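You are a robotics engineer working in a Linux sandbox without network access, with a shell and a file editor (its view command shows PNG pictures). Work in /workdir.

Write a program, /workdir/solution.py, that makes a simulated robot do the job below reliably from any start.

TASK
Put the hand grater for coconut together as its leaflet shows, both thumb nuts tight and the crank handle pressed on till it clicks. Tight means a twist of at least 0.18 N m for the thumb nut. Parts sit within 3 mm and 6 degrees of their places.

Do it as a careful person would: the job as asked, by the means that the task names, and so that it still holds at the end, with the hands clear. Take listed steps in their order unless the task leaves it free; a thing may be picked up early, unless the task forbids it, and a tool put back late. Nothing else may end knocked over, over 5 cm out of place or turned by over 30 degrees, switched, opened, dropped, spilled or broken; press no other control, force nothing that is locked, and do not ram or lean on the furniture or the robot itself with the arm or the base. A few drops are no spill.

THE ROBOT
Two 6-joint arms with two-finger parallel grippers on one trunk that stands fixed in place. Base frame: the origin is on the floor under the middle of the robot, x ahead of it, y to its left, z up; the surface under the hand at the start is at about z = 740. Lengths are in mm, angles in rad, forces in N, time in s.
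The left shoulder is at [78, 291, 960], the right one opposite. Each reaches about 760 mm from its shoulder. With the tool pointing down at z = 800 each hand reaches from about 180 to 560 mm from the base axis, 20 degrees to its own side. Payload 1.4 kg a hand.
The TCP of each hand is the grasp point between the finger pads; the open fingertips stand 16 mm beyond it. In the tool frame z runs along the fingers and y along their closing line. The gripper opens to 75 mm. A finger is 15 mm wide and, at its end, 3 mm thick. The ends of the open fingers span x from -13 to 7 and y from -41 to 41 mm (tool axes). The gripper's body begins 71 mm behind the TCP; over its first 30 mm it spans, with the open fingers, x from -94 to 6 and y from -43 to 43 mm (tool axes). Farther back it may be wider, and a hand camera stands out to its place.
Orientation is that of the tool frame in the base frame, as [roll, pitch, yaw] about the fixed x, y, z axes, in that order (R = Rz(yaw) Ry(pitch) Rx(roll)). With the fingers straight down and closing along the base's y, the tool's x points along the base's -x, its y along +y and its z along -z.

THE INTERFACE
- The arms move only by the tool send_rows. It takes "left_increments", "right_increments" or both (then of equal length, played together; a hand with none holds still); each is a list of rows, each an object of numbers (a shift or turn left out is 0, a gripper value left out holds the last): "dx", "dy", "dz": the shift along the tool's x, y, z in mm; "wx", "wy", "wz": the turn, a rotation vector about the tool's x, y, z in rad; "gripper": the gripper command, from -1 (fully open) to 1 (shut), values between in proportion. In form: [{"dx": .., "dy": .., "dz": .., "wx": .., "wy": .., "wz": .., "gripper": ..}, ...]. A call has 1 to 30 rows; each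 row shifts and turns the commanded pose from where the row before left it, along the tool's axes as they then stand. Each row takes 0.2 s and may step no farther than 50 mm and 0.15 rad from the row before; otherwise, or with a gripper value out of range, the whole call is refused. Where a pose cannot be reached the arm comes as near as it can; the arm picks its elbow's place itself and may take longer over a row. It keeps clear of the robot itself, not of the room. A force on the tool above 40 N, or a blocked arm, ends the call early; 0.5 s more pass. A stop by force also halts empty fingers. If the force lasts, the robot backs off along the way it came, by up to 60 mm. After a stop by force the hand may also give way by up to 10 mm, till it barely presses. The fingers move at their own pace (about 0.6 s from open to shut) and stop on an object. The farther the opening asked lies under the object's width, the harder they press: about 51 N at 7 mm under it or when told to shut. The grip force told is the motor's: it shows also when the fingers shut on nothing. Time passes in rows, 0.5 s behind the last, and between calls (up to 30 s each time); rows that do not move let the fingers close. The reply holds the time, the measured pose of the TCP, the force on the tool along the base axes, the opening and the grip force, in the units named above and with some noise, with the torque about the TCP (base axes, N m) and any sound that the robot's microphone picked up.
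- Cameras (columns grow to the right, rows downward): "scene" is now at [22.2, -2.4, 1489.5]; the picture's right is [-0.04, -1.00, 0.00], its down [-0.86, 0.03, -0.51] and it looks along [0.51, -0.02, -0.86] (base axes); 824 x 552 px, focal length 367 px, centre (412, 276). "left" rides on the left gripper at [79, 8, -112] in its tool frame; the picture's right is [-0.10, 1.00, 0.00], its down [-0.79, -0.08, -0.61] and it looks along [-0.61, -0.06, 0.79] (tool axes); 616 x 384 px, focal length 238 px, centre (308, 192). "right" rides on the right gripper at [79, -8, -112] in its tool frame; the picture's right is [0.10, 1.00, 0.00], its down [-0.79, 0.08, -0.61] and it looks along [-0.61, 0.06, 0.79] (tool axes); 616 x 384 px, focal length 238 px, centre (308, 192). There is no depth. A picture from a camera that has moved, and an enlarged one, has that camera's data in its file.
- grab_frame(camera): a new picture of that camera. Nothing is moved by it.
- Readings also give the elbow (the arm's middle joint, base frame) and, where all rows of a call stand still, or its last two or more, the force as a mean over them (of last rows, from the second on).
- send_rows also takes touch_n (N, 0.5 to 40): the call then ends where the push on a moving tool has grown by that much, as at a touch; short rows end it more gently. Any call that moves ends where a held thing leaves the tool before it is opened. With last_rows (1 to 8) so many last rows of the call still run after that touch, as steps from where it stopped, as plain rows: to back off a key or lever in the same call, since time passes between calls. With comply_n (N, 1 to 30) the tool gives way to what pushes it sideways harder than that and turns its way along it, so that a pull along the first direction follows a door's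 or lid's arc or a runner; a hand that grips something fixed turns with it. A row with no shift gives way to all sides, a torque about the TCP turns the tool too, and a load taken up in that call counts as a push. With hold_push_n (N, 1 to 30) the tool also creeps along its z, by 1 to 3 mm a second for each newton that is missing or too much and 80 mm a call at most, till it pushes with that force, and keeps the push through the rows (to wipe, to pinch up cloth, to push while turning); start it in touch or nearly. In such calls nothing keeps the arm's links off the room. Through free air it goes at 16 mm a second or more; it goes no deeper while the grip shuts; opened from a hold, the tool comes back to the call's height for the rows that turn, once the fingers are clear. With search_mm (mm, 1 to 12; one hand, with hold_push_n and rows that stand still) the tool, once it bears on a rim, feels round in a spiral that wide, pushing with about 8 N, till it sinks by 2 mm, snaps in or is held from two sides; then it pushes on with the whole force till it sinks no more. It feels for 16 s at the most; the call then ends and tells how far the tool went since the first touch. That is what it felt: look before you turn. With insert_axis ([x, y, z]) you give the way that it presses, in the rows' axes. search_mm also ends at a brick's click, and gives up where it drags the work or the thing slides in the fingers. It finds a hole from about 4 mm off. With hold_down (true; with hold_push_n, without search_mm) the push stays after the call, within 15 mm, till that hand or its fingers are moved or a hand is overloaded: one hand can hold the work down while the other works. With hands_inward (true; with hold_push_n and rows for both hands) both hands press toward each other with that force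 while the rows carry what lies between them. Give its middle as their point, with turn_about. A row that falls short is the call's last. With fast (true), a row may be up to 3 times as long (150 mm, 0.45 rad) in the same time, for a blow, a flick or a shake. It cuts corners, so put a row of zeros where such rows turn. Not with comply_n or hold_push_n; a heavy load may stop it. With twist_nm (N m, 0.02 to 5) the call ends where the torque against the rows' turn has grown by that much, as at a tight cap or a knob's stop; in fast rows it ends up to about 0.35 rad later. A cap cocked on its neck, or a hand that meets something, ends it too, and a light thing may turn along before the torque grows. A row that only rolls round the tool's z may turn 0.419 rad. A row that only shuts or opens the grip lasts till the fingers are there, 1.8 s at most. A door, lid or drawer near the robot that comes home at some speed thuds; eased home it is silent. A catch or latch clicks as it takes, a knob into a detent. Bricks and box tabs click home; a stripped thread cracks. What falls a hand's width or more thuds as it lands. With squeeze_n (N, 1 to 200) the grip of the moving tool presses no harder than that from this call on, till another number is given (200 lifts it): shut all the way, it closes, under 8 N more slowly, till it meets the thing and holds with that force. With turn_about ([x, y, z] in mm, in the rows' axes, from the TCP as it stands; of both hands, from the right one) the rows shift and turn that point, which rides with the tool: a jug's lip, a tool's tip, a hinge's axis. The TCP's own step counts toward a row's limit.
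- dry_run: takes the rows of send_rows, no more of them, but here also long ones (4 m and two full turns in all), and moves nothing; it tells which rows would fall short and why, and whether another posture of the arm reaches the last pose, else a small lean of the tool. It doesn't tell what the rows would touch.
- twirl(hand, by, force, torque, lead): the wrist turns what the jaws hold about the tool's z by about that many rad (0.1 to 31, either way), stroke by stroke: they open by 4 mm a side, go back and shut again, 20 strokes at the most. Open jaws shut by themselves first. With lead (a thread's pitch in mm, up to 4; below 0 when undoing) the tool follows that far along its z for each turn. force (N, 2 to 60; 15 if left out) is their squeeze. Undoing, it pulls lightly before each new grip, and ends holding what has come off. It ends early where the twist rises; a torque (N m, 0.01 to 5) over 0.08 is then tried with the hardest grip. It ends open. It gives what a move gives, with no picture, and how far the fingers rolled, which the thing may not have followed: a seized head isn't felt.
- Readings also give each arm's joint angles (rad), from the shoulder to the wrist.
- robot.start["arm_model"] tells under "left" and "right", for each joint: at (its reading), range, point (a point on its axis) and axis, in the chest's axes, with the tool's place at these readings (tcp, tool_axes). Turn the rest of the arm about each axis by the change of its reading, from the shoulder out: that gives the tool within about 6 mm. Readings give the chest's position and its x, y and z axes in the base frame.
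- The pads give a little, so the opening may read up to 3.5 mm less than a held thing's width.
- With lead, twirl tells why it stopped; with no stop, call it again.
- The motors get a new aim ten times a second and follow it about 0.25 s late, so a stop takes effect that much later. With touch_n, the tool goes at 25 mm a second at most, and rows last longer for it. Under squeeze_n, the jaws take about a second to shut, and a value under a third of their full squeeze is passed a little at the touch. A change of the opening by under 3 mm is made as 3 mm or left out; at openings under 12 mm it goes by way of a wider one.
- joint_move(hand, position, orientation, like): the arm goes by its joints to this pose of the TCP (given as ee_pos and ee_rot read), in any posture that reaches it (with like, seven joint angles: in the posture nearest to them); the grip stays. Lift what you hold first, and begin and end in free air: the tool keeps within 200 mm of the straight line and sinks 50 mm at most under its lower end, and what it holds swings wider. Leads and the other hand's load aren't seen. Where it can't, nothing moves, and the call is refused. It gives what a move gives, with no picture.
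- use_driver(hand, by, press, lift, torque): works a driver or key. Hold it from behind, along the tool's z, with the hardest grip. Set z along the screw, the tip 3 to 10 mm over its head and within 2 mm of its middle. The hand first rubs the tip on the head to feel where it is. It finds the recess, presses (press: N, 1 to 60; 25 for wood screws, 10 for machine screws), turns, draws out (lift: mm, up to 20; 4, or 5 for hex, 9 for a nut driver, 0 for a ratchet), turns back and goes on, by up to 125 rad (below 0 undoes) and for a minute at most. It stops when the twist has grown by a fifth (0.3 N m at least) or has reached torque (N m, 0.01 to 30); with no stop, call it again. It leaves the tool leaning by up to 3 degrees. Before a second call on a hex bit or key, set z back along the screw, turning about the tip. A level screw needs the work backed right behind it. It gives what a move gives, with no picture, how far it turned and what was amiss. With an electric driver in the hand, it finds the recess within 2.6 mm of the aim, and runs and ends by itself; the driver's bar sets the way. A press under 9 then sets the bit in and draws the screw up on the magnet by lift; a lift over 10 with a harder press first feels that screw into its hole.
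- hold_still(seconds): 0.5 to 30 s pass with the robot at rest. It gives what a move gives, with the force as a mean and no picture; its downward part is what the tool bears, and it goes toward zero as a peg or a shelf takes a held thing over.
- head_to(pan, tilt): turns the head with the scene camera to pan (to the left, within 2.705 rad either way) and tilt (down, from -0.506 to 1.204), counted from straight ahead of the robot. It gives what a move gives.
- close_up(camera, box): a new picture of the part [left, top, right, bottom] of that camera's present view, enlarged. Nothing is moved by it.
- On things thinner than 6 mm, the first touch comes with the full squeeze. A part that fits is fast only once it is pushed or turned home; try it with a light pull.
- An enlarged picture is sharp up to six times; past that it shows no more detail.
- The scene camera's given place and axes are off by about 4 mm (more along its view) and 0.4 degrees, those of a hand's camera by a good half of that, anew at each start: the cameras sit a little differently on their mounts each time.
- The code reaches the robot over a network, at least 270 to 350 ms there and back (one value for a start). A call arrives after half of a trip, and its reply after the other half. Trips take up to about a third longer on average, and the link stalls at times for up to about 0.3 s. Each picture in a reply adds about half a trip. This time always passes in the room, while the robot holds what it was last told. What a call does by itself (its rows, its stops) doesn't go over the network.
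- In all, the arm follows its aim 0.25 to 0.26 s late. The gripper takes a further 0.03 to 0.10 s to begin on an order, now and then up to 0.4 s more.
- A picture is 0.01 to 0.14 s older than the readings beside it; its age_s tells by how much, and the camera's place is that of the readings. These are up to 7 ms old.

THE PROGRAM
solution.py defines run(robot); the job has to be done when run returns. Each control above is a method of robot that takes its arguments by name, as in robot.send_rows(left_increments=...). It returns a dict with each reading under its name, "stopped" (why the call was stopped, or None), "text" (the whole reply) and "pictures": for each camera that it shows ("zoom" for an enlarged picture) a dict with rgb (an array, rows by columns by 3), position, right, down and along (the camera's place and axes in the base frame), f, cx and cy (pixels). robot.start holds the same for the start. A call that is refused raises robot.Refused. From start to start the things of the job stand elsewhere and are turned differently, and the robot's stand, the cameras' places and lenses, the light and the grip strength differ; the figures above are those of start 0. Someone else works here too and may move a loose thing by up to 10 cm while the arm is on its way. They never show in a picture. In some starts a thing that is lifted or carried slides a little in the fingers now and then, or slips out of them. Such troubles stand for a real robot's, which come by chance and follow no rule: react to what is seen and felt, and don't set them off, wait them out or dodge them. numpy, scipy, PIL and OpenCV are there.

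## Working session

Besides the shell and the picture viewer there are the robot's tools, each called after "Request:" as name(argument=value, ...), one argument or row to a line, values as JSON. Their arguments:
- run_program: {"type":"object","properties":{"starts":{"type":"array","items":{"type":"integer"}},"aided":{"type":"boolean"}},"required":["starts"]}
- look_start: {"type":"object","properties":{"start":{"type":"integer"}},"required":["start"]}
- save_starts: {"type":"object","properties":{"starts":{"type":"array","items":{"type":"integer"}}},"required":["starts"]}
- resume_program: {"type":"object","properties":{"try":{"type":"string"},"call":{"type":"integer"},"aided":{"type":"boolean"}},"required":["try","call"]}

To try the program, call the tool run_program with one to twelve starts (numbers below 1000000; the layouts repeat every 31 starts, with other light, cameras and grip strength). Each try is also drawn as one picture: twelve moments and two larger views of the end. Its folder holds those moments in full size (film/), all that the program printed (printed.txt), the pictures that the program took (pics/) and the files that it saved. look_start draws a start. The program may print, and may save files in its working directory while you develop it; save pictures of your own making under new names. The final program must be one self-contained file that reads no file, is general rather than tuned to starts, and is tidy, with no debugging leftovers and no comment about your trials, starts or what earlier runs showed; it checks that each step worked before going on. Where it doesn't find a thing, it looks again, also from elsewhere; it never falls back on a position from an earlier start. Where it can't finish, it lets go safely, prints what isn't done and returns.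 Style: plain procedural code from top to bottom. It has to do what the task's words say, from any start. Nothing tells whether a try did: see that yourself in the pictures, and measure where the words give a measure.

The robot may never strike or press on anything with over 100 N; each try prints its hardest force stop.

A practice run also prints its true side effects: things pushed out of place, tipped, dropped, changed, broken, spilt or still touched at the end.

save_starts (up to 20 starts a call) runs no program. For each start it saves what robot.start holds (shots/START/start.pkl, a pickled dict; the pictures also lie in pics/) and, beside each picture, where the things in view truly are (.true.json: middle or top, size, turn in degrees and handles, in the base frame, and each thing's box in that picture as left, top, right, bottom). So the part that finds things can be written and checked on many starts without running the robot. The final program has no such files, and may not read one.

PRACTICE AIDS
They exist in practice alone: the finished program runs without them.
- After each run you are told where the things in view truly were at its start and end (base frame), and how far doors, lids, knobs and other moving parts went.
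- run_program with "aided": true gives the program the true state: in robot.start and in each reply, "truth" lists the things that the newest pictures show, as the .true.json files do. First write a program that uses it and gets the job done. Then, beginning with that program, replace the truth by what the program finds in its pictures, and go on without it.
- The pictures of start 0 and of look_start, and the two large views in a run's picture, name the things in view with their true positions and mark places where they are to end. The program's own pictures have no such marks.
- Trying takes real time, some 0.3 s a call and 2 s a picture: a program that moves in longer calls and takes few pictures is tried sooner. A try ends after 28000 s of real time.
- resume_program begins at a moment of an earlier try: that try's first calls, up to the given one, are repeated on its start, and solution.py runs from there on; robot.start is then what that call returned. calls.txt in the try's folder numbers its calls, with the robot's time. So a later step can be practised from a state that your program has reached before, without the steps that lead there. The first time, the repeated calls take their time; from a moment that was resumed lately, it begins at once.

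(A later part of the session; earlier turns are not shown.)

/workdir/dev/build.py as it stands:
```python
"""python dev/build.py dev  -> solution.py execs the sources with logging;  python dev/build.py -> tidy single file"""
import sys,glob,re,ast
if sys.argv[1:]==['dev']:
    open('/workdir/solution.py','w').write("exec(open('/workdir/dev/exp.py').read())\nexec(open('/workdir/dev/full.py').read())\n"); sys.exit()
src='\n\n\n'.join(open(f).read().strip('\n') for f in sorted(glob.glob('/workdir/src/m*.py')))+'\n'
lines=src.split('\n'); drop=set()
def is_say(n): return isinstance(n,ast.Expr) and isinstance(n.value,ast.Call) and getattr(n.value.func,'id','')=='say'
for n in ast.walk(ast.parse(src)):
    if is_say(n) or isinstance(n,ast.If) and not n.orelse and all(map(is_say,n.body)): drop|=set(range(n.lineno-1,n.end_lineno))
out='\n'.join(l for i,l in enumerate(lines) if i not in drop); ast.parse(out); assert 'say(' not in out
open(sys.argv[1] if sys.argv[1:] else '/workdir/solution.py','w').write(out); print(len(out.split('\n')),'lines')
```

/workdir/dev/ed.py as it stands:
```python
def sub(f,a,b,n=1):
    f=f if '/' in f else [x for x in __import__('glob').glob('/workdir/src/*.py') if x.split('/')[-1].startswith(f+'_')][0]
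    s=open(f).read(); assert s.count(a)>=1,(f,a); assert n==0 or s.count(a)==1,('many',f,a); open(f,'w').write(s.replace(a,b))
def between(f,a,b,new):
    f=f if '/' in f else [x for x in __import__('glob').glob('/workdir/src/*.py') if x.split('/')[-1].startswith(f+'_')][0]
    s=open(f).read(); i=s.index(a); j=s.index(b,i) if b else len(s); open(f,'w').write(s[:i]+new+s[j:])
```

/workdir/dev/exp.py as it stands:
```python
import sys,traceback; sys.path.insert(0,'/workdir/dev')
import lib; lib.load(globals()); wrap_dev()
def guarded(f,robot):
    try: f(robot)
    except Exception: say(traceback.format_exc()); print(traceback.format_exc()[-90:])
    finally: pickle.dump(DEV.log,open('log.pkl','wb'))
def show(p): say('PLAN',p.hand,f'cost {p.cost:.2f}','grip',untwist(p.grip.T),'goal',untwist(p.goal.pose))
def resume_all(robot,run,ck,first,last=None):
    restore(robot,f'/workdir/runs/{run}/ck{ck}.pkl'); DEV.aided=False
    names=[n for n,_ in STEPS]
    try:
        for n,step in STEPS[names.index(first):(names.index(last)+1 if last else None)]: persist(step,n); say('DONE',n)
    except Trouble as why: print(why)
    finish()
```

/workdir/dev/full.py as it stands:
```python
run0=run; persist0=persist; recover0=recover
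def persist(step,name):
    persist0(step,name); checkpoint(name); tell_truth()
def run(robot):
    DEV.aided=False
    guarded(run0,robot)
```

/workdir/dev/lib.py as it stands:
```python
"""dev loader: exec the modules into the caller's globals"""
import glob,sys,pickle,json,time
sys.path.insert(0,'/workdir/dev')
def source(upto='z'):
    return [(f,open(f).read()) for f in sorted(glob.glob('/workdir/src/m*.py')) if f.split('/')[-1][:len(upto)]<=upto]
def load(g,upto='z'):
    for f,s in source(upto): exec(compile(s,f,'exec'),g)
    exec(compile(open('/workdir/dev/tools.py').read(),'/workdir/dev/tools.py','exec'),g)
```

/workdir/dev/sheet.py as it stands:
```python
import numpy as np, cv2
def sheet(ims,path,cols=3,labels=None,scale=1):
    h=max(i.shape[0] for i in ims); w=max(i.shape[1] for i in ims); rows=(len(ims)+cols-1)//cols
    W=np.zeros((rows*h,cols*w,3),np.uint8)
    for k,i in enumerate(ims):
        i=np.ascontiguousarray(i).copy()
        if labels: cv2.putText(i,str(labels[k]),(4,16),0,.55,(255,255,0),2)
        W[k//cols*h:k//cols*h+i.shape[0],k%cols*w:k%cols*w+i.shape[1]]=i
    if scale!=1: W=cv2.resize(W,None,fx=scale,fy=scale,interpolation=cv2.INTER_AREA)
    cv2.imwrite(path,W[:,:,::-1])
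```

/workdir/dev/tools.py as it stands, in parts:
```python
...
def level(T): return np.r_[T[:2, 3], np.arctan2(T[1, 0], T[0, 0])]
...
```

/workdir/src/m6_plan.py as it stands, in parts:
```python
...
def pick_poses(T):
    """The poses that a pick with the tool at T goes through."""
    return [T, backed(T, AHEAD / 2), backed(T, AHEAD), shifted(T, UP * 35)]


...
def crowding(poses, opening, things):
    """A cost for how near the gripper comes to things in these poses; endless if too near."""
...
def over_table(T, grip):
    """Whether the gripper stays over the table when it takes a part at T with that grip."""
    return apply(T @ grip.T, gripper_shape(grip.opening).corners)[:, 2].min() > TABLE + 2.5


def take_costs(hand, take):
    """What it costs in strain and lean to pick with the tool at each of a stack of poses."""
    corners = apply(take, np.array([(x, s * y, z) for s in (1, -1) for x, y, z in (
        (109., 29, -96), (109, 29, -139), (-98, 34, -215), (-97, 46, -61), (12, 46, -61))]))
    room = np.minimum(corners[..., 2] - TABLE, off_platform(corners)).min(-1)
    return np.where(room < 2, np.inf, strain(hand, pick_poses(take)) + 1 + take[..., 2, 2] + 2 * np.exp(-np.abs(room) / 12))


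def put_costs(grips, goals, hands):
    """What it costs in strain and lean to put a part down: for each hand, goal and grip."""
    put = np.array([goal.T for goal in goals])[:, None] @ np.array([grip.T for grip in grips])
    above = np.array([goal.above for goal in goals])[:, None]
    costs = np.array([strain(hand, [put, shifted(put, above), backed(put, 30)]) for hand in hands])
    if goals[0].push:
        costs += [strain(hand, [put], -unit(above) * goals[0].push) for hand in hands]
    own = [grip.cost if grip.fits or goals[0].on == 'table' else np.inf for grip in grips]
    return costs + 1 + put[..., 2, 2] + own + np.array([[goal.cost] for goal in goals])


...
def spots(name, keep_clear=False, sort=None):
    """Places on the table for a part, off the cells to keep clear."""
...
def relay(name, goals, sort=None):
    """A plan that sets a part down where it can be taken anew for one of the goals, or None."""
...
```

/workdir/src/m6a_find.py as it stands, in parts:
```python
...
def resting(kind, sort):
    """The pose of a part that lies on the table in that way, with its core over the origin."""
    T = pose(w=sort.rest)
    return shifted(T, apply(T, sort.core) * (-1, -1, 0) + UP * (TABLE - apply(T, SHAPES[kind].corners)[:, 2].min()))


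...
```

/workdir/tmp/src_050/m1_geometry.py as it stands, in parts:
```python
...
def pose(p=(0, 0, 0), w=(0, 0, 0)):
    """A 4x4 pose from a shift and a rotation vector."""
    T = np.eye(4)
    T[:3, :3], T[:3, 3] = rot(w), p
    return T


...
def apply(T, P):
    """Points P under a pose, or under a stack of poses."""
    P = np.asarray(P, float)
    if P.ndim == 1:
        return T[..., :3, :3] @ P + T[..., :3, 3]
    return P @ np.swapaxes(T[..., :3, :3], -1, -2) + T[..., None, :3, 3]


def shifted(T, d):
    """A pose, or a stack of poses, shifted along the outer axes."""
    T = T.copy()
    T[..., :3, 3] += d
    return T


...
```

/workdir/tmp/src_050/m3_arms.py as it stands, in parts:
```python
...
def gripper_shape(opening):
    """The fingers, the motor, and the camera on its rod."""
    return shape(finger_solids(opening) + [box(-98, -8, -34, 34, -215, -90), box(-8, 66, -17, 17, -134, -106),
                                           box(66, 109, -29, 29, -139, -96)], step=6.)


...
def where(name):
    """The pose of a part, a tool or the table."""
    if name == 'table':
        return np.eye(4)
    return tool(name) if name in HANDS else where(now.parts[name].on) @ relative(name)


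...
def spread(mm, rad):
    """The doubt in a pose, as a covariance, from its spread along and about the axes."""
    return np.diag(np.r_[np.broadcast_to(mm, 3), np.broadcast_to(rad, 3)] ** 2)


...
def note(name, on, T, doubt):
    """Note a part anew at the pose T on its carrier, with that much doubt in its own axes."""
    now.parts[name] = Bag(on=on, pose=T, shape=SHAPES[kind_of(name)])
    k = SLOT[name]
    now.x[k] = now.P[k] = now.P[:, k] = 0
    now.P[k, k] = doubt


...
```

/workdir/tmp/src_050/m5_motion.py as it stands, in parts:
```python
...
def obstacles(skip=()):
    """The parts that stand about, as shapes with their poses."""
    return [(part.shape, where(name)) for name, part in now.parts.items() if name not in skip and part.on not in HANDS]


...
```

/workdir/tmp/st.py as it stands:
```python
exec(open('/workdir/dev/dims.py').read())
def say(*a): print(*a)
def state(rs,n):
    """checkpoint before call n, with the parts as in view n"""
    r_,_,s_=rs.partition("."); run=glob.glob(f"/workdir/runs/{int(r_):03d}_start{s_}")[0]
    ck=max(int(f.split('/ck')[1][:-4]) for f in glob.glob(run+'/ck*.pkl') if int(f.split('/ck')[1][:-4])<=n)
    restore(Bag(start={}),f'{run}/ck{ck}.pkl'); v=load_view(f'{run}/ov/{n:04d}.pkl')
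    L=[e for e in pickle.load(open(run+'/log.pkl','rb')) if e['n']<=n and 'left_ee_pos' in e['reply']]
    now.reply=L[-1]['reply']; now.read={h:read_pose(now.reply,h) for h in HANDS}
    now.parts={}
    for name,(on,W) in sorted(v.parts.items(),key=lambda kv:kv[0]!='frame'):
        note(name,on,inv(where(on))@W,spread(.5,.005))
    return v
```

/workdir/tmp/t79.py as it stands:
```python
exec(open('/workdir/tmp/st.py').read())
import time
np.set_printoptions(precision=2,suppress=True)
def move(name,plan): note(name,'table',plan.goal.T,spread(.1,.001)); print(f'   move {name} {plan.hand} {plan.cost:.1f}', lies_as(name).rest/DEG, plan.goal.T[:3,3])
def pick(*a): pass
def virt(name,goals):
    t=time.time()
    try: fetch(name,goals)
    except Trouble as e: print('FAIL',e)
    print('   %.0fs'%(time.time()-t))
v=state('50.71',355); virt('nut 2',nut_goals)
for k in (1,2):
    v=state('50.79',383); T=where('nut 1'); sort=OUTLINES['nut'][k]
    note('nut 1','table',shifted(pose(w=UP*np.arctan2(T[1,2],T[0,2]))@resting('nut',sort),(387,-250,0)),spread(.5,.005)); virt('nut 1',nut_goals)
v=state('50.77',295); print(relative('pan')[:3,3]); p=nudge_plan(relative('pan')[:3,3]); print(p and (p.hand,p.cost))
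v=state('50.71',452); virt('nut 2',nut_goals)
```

```bash
cd /workdir; sed -i "s/state('50.71',355)/state('50.71',356)/" tmp/t79.py; sed -i 's/^def pick(\*a): pass/def pick(h,n,g): print("   pick",n,h,"tilt %.0f"%(np.arcsin(g.T[2,0])\/DEG))/' tmp/t79.py; python tmp/t79.py 2>&1 | cut -c1-200
```

```text
   move nut 2 right 2.5 [0. 0. 0.] [320. -60. 740.]
PLAN nut 2 right 1.45 [-1.73  0.   20.    0.    2.62  0.  ] [-60.   -55.   137.     0.     0.    -0.79]
   pick nut 2 right tilt -30
   4s
   move nut 1 right 6.3 [ 0. 69.  0.] [ 347.13 -229.2   747.49]
   move nut 1 right 3.2 [0. 0. 0.] [ 400. -260.  740.]
PLAN nut 1 right 1.05 [-1.73  1.   21.    0.81  3.03  0.  ] [ 60.    55.   137.     0.     0.     1.83]
   pick nut 1 right tilt 0
   12s
FAIL no grip takes the nut 1 to its place
   126s
[ 3.47  0.16 18.05]
('left', np.float64(1.6475522199293995))
   move nut 2 right 4.9 [ 0. 90.  0.] [504.32 125.71 762.76]
FAIL no grip takes the nut 2 to its place
   87s
```

```bash
cd /workdir; cat > tmp/t79b.py <<'E'
exec(open('/workdir/tmp/st.py').read())
import time
np.set_printoptions(precision=2,suppress=True)
v=state('50.79',383); T=where('nut 1'); sort=OUTLINES['nut'][2]; name='nut 1'
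note('nut 1','table',shifted(pose(w=UP*np.arctan2(T[1,2],T[0,2]))@resting('nut',sort),(387,-250,0)),spread(.5,.005))
T=where(name); grips=GRIPS['nut']; take=T@np.array([g.T for g in grips]); things=obstacles([name])
for hand in HANDS:
    c=take_costs(hand,take)
    ok=[(int(k),round(float(c[k]),1),round(float(crowding(pick_poses(take[k])[:3],grips[k].opening,things+[(SHAPES['nut'],T)])),1)) for k in np.argsort(c) if c[k]<np.inf]
    print(hand,len(ok))
    for o in ok:
        if o[2]<np.inf: print('  ',o,'tool z in nut',grips[o[0]].T[:3,2],'y',grips[o[0]].T[:3,1], grips[o[0]].width)
first,*tipped=OUTLINES['nut']
upright = sorted(spots(name, sort=first), key=lambda place: place.cost)[:2000:23]
_sdp=set_down_plan; _ch=choose
def set_down_plan(n,places):
    p=_sdp(n,places); print('  sdp',len(places),p and (p.hand,round(p.cost,1),p.goal.T[:3,3],level(p.goal.T)[2])); return p
for s in tipped[:2]:
    t=time.time(); p=relay(name,upright,s); print(s.rest/DEG,p and p.cost,time.time()-t)
E
python tmp/t79b.py 2>&1 | cut -c1-200 | head -70
```

```text
left 1
   (348, 1.5, 0.4) tool z in nut [ 0.71 -0.71  0.  ] y [0. 0. 1.] 27.6
right 34
   (306, 0.0, 0.1) tool z in nut [1. 0. 0.] y [0. 0. 1.] 27.6
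   (147, 0.0, 0.9) tool z in nut [0.98 0.   0.17] y [0. 1. 0.] 26
   (352, 0.0, 0.2) tool z in nut [ 0.97 -0.26  0.  ] y [0. 0. 1.] 27.6
   (146, 0.1, 0.3) tool z in nut [0.94 0.   0.34] y [0. 1. 0.] 26
   (350, 0.2, 0.3) tool z in nut [ 0.87 -0.5   0.  ] y [0. 0. 1.] 27.6
   (145, 0.2, 0.3) tool z in nut [0.87 0.   0.5 ] y [0. 1. 0.] 26
   (353, 0.3, 0.2) tool z in nut [ 0.97 -0.26  0.  ] y [ 0.  0. -1.] 27.6
   (351, 0.4, 0.3) tool z in nut [ 0.87 -0.5   0.  ] y [ 0.  0. -1.] 27.6
   (307, 0.6, 0.1) tool z in nut [1. 0. 0.] y [ 0.  0. -1.] 27.6
   (348, 1.1, 0.4) tool z in nut [ 0.71 -0.71  0.  ] y [0. 0. 1.] 27.6
  sdp 4597 None
[ 0. 69.  0.] None 1.88877272605896
  sdp 0 None
[ 0. 90.  0.] None 1.1169421672821045
```

```bash
cd /workdir; cat > tmp/e2.py <<'E'
import sys; sys.path.insert(0,'dev')
from ed import *
sub('m6',".corners)[:, 2].min() > TABLE + 2.5",".corners)[:, 2].min() > TABLE + 1.5 - 3 * now.daring")
sub('m6',"""    own = [grip.cost if grip.fits or goals[0].on == 'table' else np.inf for grip in grips]
""","""    own = [grip.cost if (over_table(goals[0].T, grip) if goals[0].on == 'table' else grip.fits) else np.inf for grip in grips]
""")
E
python tmp/e2.py; python tmp/t79b.py 2>&1 | cut -c1-200 | tail -8; cat tmp/p2.py
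```

```text
  sdp 2232 ('right', np.float64(7.3), array([ 336.87, -237.73,  753.4 ]), np.float64(1.3962634015954636))
  sdp 2210 ('right', np.float64(7.3), array([ 403.13, -242.27,  753.4 ]), np.float64(-1.7453292519943295))
  sdp 2168 ('right', np.float64(7.5), array([ 376.87, -262.27,  753.4 ]), np.float64(-1.396263401595464))
  sdp 2140 ('right', np.float64(7.6), array([ 266.21, -131.57,  753.4 ]), np.float64(0.6981317007977318))
  sdp 2108 ('right', np.float64(7.6), array([ 343.13, -202.27,  753.4 ]), np.float64(-1.7453292519943295))
  sdp 2082 ('right', np.float64(7.6), array([ 373.79, -251.57,  753.4 ]), np.float64(2.443460952792061))
  sdp 2072 ('right', np.float64(7.7), array([ 329.  , -255.59,  753.4 ]), np.float64(2.0943951023931953))
[ 0. 90.  0.] None 10.031457662582397
"""python tmp/p2.py K,K kind,kind : tipped parts in the virtual planner"""
import sys,copy
__name__='x'; exec(open('/workdir/tmp/p1.py').read())
rng=np.random.default_rng(int(sys.argv[3]) if sys.argv[3:] else 0)
def snap(): return {n:Bag(**vars(p)) for n,p in now.parts.items()},now.ground.copy()
def unsnap(s): now.parts={n:Bag(**vars(p)) for n,p in s[0].items()}; now.ground=s[1].copy()
GO={'block':block_goals,'nut':nut_goals,'crank':crank_goals,'pusher':pusher_goals}
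def takeable(n):
    grips=GRIPS[kind_of(n)]; things=obstacles(); take=where(n)@np.array([g.T for g in grips]); c=np.min([take_costs(h,take) for h in HANDS],0)
    g=[g for g in np.flatnonzero(np.isfinite(c)) if over_table(where(n),grips[g])]
    return f'<{len(g)}/{sum(np.isfinite(crowding(pick_poses(take[i])[:3],grips[i].opening,things)) for i in g)}>'
if 'quick' in sys.argv:
    def make_way(*a): raise Trouble('')
def trial(n):
    kind=kind_of(n); s=snap()
    for i,sort in enumerate(OUTLINES[kind]):
        if i==0 and kind!='crank': continue
        for _ in range(50):
            T=shifted(pose(w=UP*rng.uniform(0,7))@resting(kind,sort),(s[0][n].pose[:3,3]+rng.normal(0,15,3))*(1,1,0))
            if room_for(SHAPES[kind],shifted(T,UP*5),obstacles([n]))>3: break
        note(n,'table',T,spread(.1,.001)); LOG.clear(); t0=time.time(); LOG.append(takeable(n)); virtual(n,GO[kind]); print(k,n,i,np.round(T[:2,3]),*LOG,'%.0fs'%(time.time()-t0),flush=True); unsnap(s)
for k in sys.argv[1].split(','):
    load(k)
    for n,step in STEPS[1:]:
        if kind_of(n) in sys.argv[2].split(',') and not n.endswith('1'): trial(n)
        if 'nut' in n: virtual(n,nut_goals)
        elif n=='crank':
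            if pusher_in_way(crank_side()): move_aside('pusher', crank_zone(crank_side()))
            virtual(n,crank_goals)
        else: step(n)
```

```bash
cd /workdir; cat >> tmp/t79b.py <<'E'
E
python tmp/t79b.py 2>&1 | cut -c1-200 | grep -n "69\.\|747" | head -8
cat > tmp/t79c.py <<'E'
exec(open('/workdir/tmp/t79b.py').read().split('_sdp=')[0].replace("print(","(lambda *a:0)("))
s=tipped[0]; places=sorted(spots(name,sort=s),key=lambda p:p.cost)[:300]
print(len(places), places[0].T)
for k in (147,146,145,306,352,350):
    g=grips[k]; print(k,'over',apply(places[0].T@g.T,gripper_shape(g.opening).corners)[:,2].min()-TABLE, 'put', np.sort(put_costs([g],places,['right']).ravel())[:3])
E
python tmp/t79c.py
```

```text
14:  sdp 4816 ('right', np.float64(7.4), array([ 391.6 , -245.45,  747.49]), np.float64(-1.0471975511965976))
15:  sdp 4773 ('right', np.float64(7.6), array([ 347.13, -229.2 ,  747.49]), np.float64(-0.6981317007977321))
16:[ 0. 69.  0.] 7.564939489867643 2.782837152481079
300 [[   0.36    0.      0.93  383.2 ]
 [   0.      1.      0.   -260.  ]
 [  -0.93    0.      0.36  747.49]
 [   0.      0.      0.      1.  ]]
147 over 6.2702830332965505 put [4.05 4.05 4.05]
146 over 5.897882677609346 put [4.74 4.74 4.74]
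145 over -3.7595409471043695 put [inf inf inf]
306 over -1.764009222917025 put [inf inf inf]
352 over -3.2645420947502544 put [inf inf inf]
350 over -4.281084351608911 put [inf inf inf]
```

```bash
cd /workdir; python dev/build.py dev; cat solution.py | head -30; grep -n "truth" dev/*.py | grep -v "^dev/sv\|^dev/dims" | cut -c1-190 | head -20; grep -n "truth" src/*.py | cut -c1-160
```

```text
exec(open('/workdir/dev/exp.py').read())
exec(open('/workdir/dev/full.py').read())
dev/full.py:3:    persist0(step,name); checkpoint(name); tell_truth()
dev/offline.py:12:    begin(Fake(k)); th=things_of(k); from_truth(th); ground_from_truth(th)
dev/tools.py:5:def truth_poses(things):
dev/tools.py:41:        if r.get('truth') and DEV.aided and hasattr(now,'ground'): ground_from_truth(r['truth'],True)
dev/tools.py:64:def from_truth(things):
dev/tools.py:65:    for n,T in truth_poses(things).items(): note(n,'table',T,flat_spread(T,1,.015) if n not in('crank','roller') else spread(2,.05))
dev/tools.py:71:def ground_from_truth(things,keep=False):
dev/tools.py:80:    begin(robot); things=robot.start['truth']; from_truth(things); ground_from_truth(things)
dev/tools.py:81:def tell_truth():
dev/tools.py:83:        if e['reply'].get('truth'):
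dev/tools.py:84:            th=e['reply']['truth']; F=[t for t in th if t['name']=='grater frame']
dev/tools.py:92:def truth_of(name,zmin=800):
dev/tools.py:94:        th=e['reply'].get('truth') or []
src/m8a_tow.py:116:        say('tow', come + moved, force, err(hand, shifted(start, come + moved)), truth_of('grater frame'))
```

```bash
cd /workdir; cat dev/full.py; sed -n 28,62p dev/tools.py | cut -c1-220; sed -n 81,100p dev/tools.py | cut -c1-200; cat dev/exp.py | head
```

```text
run0=run; persist0=persist; recover0=recover
def persist(step,name):
    persist0(step,name); checkpoint(name); tell_truth()
def run(robot):
    DEV.aided=False
    guarded(run0,robot)
DEV=Bag(n=0,log=[],views=0,aided=True)
def brief(r,h):
    return f"pos {np.array(r[h+'_ee_pos'])} F {np.array(r[h+'_ft_force'])} M {np.array(r[h+'_torque'])} w {r[h+'_gripper_width']} g {r[h+'_grasp_force']}"
def wrap_dev():
    g=globals(); call0=g['call']; look0=g['look']
    def call_(name,**a):
        try: r=call0(name,**a)
        except Trouble as e: say('REFUSED',e); raise
        finally: DEV.n+=1
        hs=[h for h in HANDS if h+'_increments' in a or a.get('hand')==h]
        if name not in('grab_frame','close_up'):
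            extra=[l for l in r['text'].split('\n') if not any(l.startswith(k) for k in ('left_','right_','time','chest','head'))]
            say(name,{k:(len(v) if k.endswith('increments') else v) for k,v in a.items()},*[brief(r,h) for h in hs if h+'_ee_pos' in r],'STOP '+r['stopped'] if r.get('stopped') else '',*extra)
        if r.get('truth') and DEV.aided and hasattr(now,'ground'): ground_from_truth(r['truth'],True)
        DEV.log.append(dict(n=DEV.n,name=name,args=a,reply={k:v for k,v in r.items() if k!='pictures'}))
        return r
    def look_(hand,*names,**k):
        C0=tool(hand); t=time.time(); ok=look0(hand,*names,**k); d=gap(C0,tool(hand))
        say(f'look {hand} {names} ok={bool(ok)} f={now.view.f:.0f} {time.time()-t:.1f}s corr {d[0]:.1f}mm {d[1]/DEG:.2f}deg',*[f"{n[:3]}{n[-1] if ' ' in n else ''} {len(f.points.u)}/{f.quality*100:.0f}/{f.painted*100:.0f
        keep_view(now.view)
        return ok
    g['call']=call_; g['look']=look_
def keep_view(v):
    os.makedirs('ov',exist_ok=True); cv2.imwrite(f'ov/{DEV.n:04d}.jpg',overlay(v)[...,::-1],[1,90])
    pickle.dump(dict(hand=v.hand,rgb=v.rgb,f=v.f,centre=v.centre,read=now.read[v.hand],opening=opening_of(v.hand),C=camera(v.hand),mount=mount(v.hand),parts={n:(p.on,where(n)) for n,p in now.parts.items()},
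        good={n:bool(f and f.good) for n,f in getattr(now,'fits',{}).items()}),open(f'ov/{DEV.n:04d}.pkl','wb'))
def checkpoint(tag=''):
    d={k:v for k,v in vars(now).items() if k not in('robot','view','fits','reply')}
    d['parts']={n:{k:v for k,v in vars(p).items() if k!='shape'} for n,p in now.parts.items()}
    d['reply']={k:v for k,v in now.reply.items() if k not in('pictures',)}
    pickle.dump((d,DEV.n),open(f'ck{DEV.n}.pkl','wb')); say('CHECKPOINT',DEV.n,tag)
def restore(robot,path):
    d,DEV.n=pickle.load(open(path,'rb')); now.picked_at={}; now.bare_sag={}; now.daring=now.lenience=0.; now.pan_is_home=now.pan_is_flat=False; vars(now).update(d); now.robot=robot
    for l in now.lens.values(): l.size=l.centre*2
    now.parts={n:Bag(shape=SHAPES[kind_of(n)],**p) for n,p in d['parts'].items()}
def tell_truth():
    for e in DEV.log[::-1]:
        if e['reply'].get('truth'):
            th=e['reply']['truth']; F=[t for t in th if t['name']=='grater frame']
            if not F: continue
            F=F[0]; S=inv(pose((*F['centre'][:2],740),(0,0,F['yaw']*DEG)))
            say('TRUTH frame',F['centre'],F['yaw'],*[f"| {TRUE_NAMES[t['name']]} {apply(S,t['centre'])} y{t['yaw']-F['yaw']:.0f} t{t['tilt']}" for t in th if t['name'] in TRUE_NAMES and 'centre' in t 
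def crude_table():
    now.table=np.zeros(CELLS,np.uint8); P=np.concatenate([apply(where(n),p.shape.corners) for n,p in now.parts.items()]+[[[240,-700,0],[700,-700,0]]])
    cv2.fillConvexPoly(now.table,cv2.convexHull(np.int32((P[:,1::-1]-CORNER[::-1])/CELL)),1); now.table=now.table>0
def level(T): return np.r_[T[:2, 3], np.arctan2(T[1, 0], T[0, 0])]
def truth_of(name,zmin=800):
    for e in DEV.log[::-1]:
        th=e['reply'].get('truth') or []
        for t in th:
            if t['name']==name and t['centre'][2]>zmin: return t['centre'],t['yaw'],t['tilt']
def sounds(): return [l for l in now.reply['text'].split('\n') if not any(l.startswith(k) for k in ('left_','right_','time','chest','head','left joints','right joints'))]
import sys,traceback; sys.path.insert(0,'/workdir/dev')
import lib; lib.load(globals()); wrap_dev()
def guarded(f,robot):
    try: f(robot)
    except Exception: say(traceback.format_exc()); print(traceback.format_exc()[-90:])
    finally: pickle.dump(DEV.log,open('log.pkl','wb'))
def show(p): say('PLAN',p.hand,f'cost {p.cost:.2f}','grip',untwist(p.grip.T),'goal',untwist(p.goal.pose))
def resume_all(robot,run,ck,first,last=None):
    restore(robot,f'/workdir/runs/{run}/ck{ck}.pkl'); DEV.aided=False
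    names=[n for n,_ in STEPS]
```

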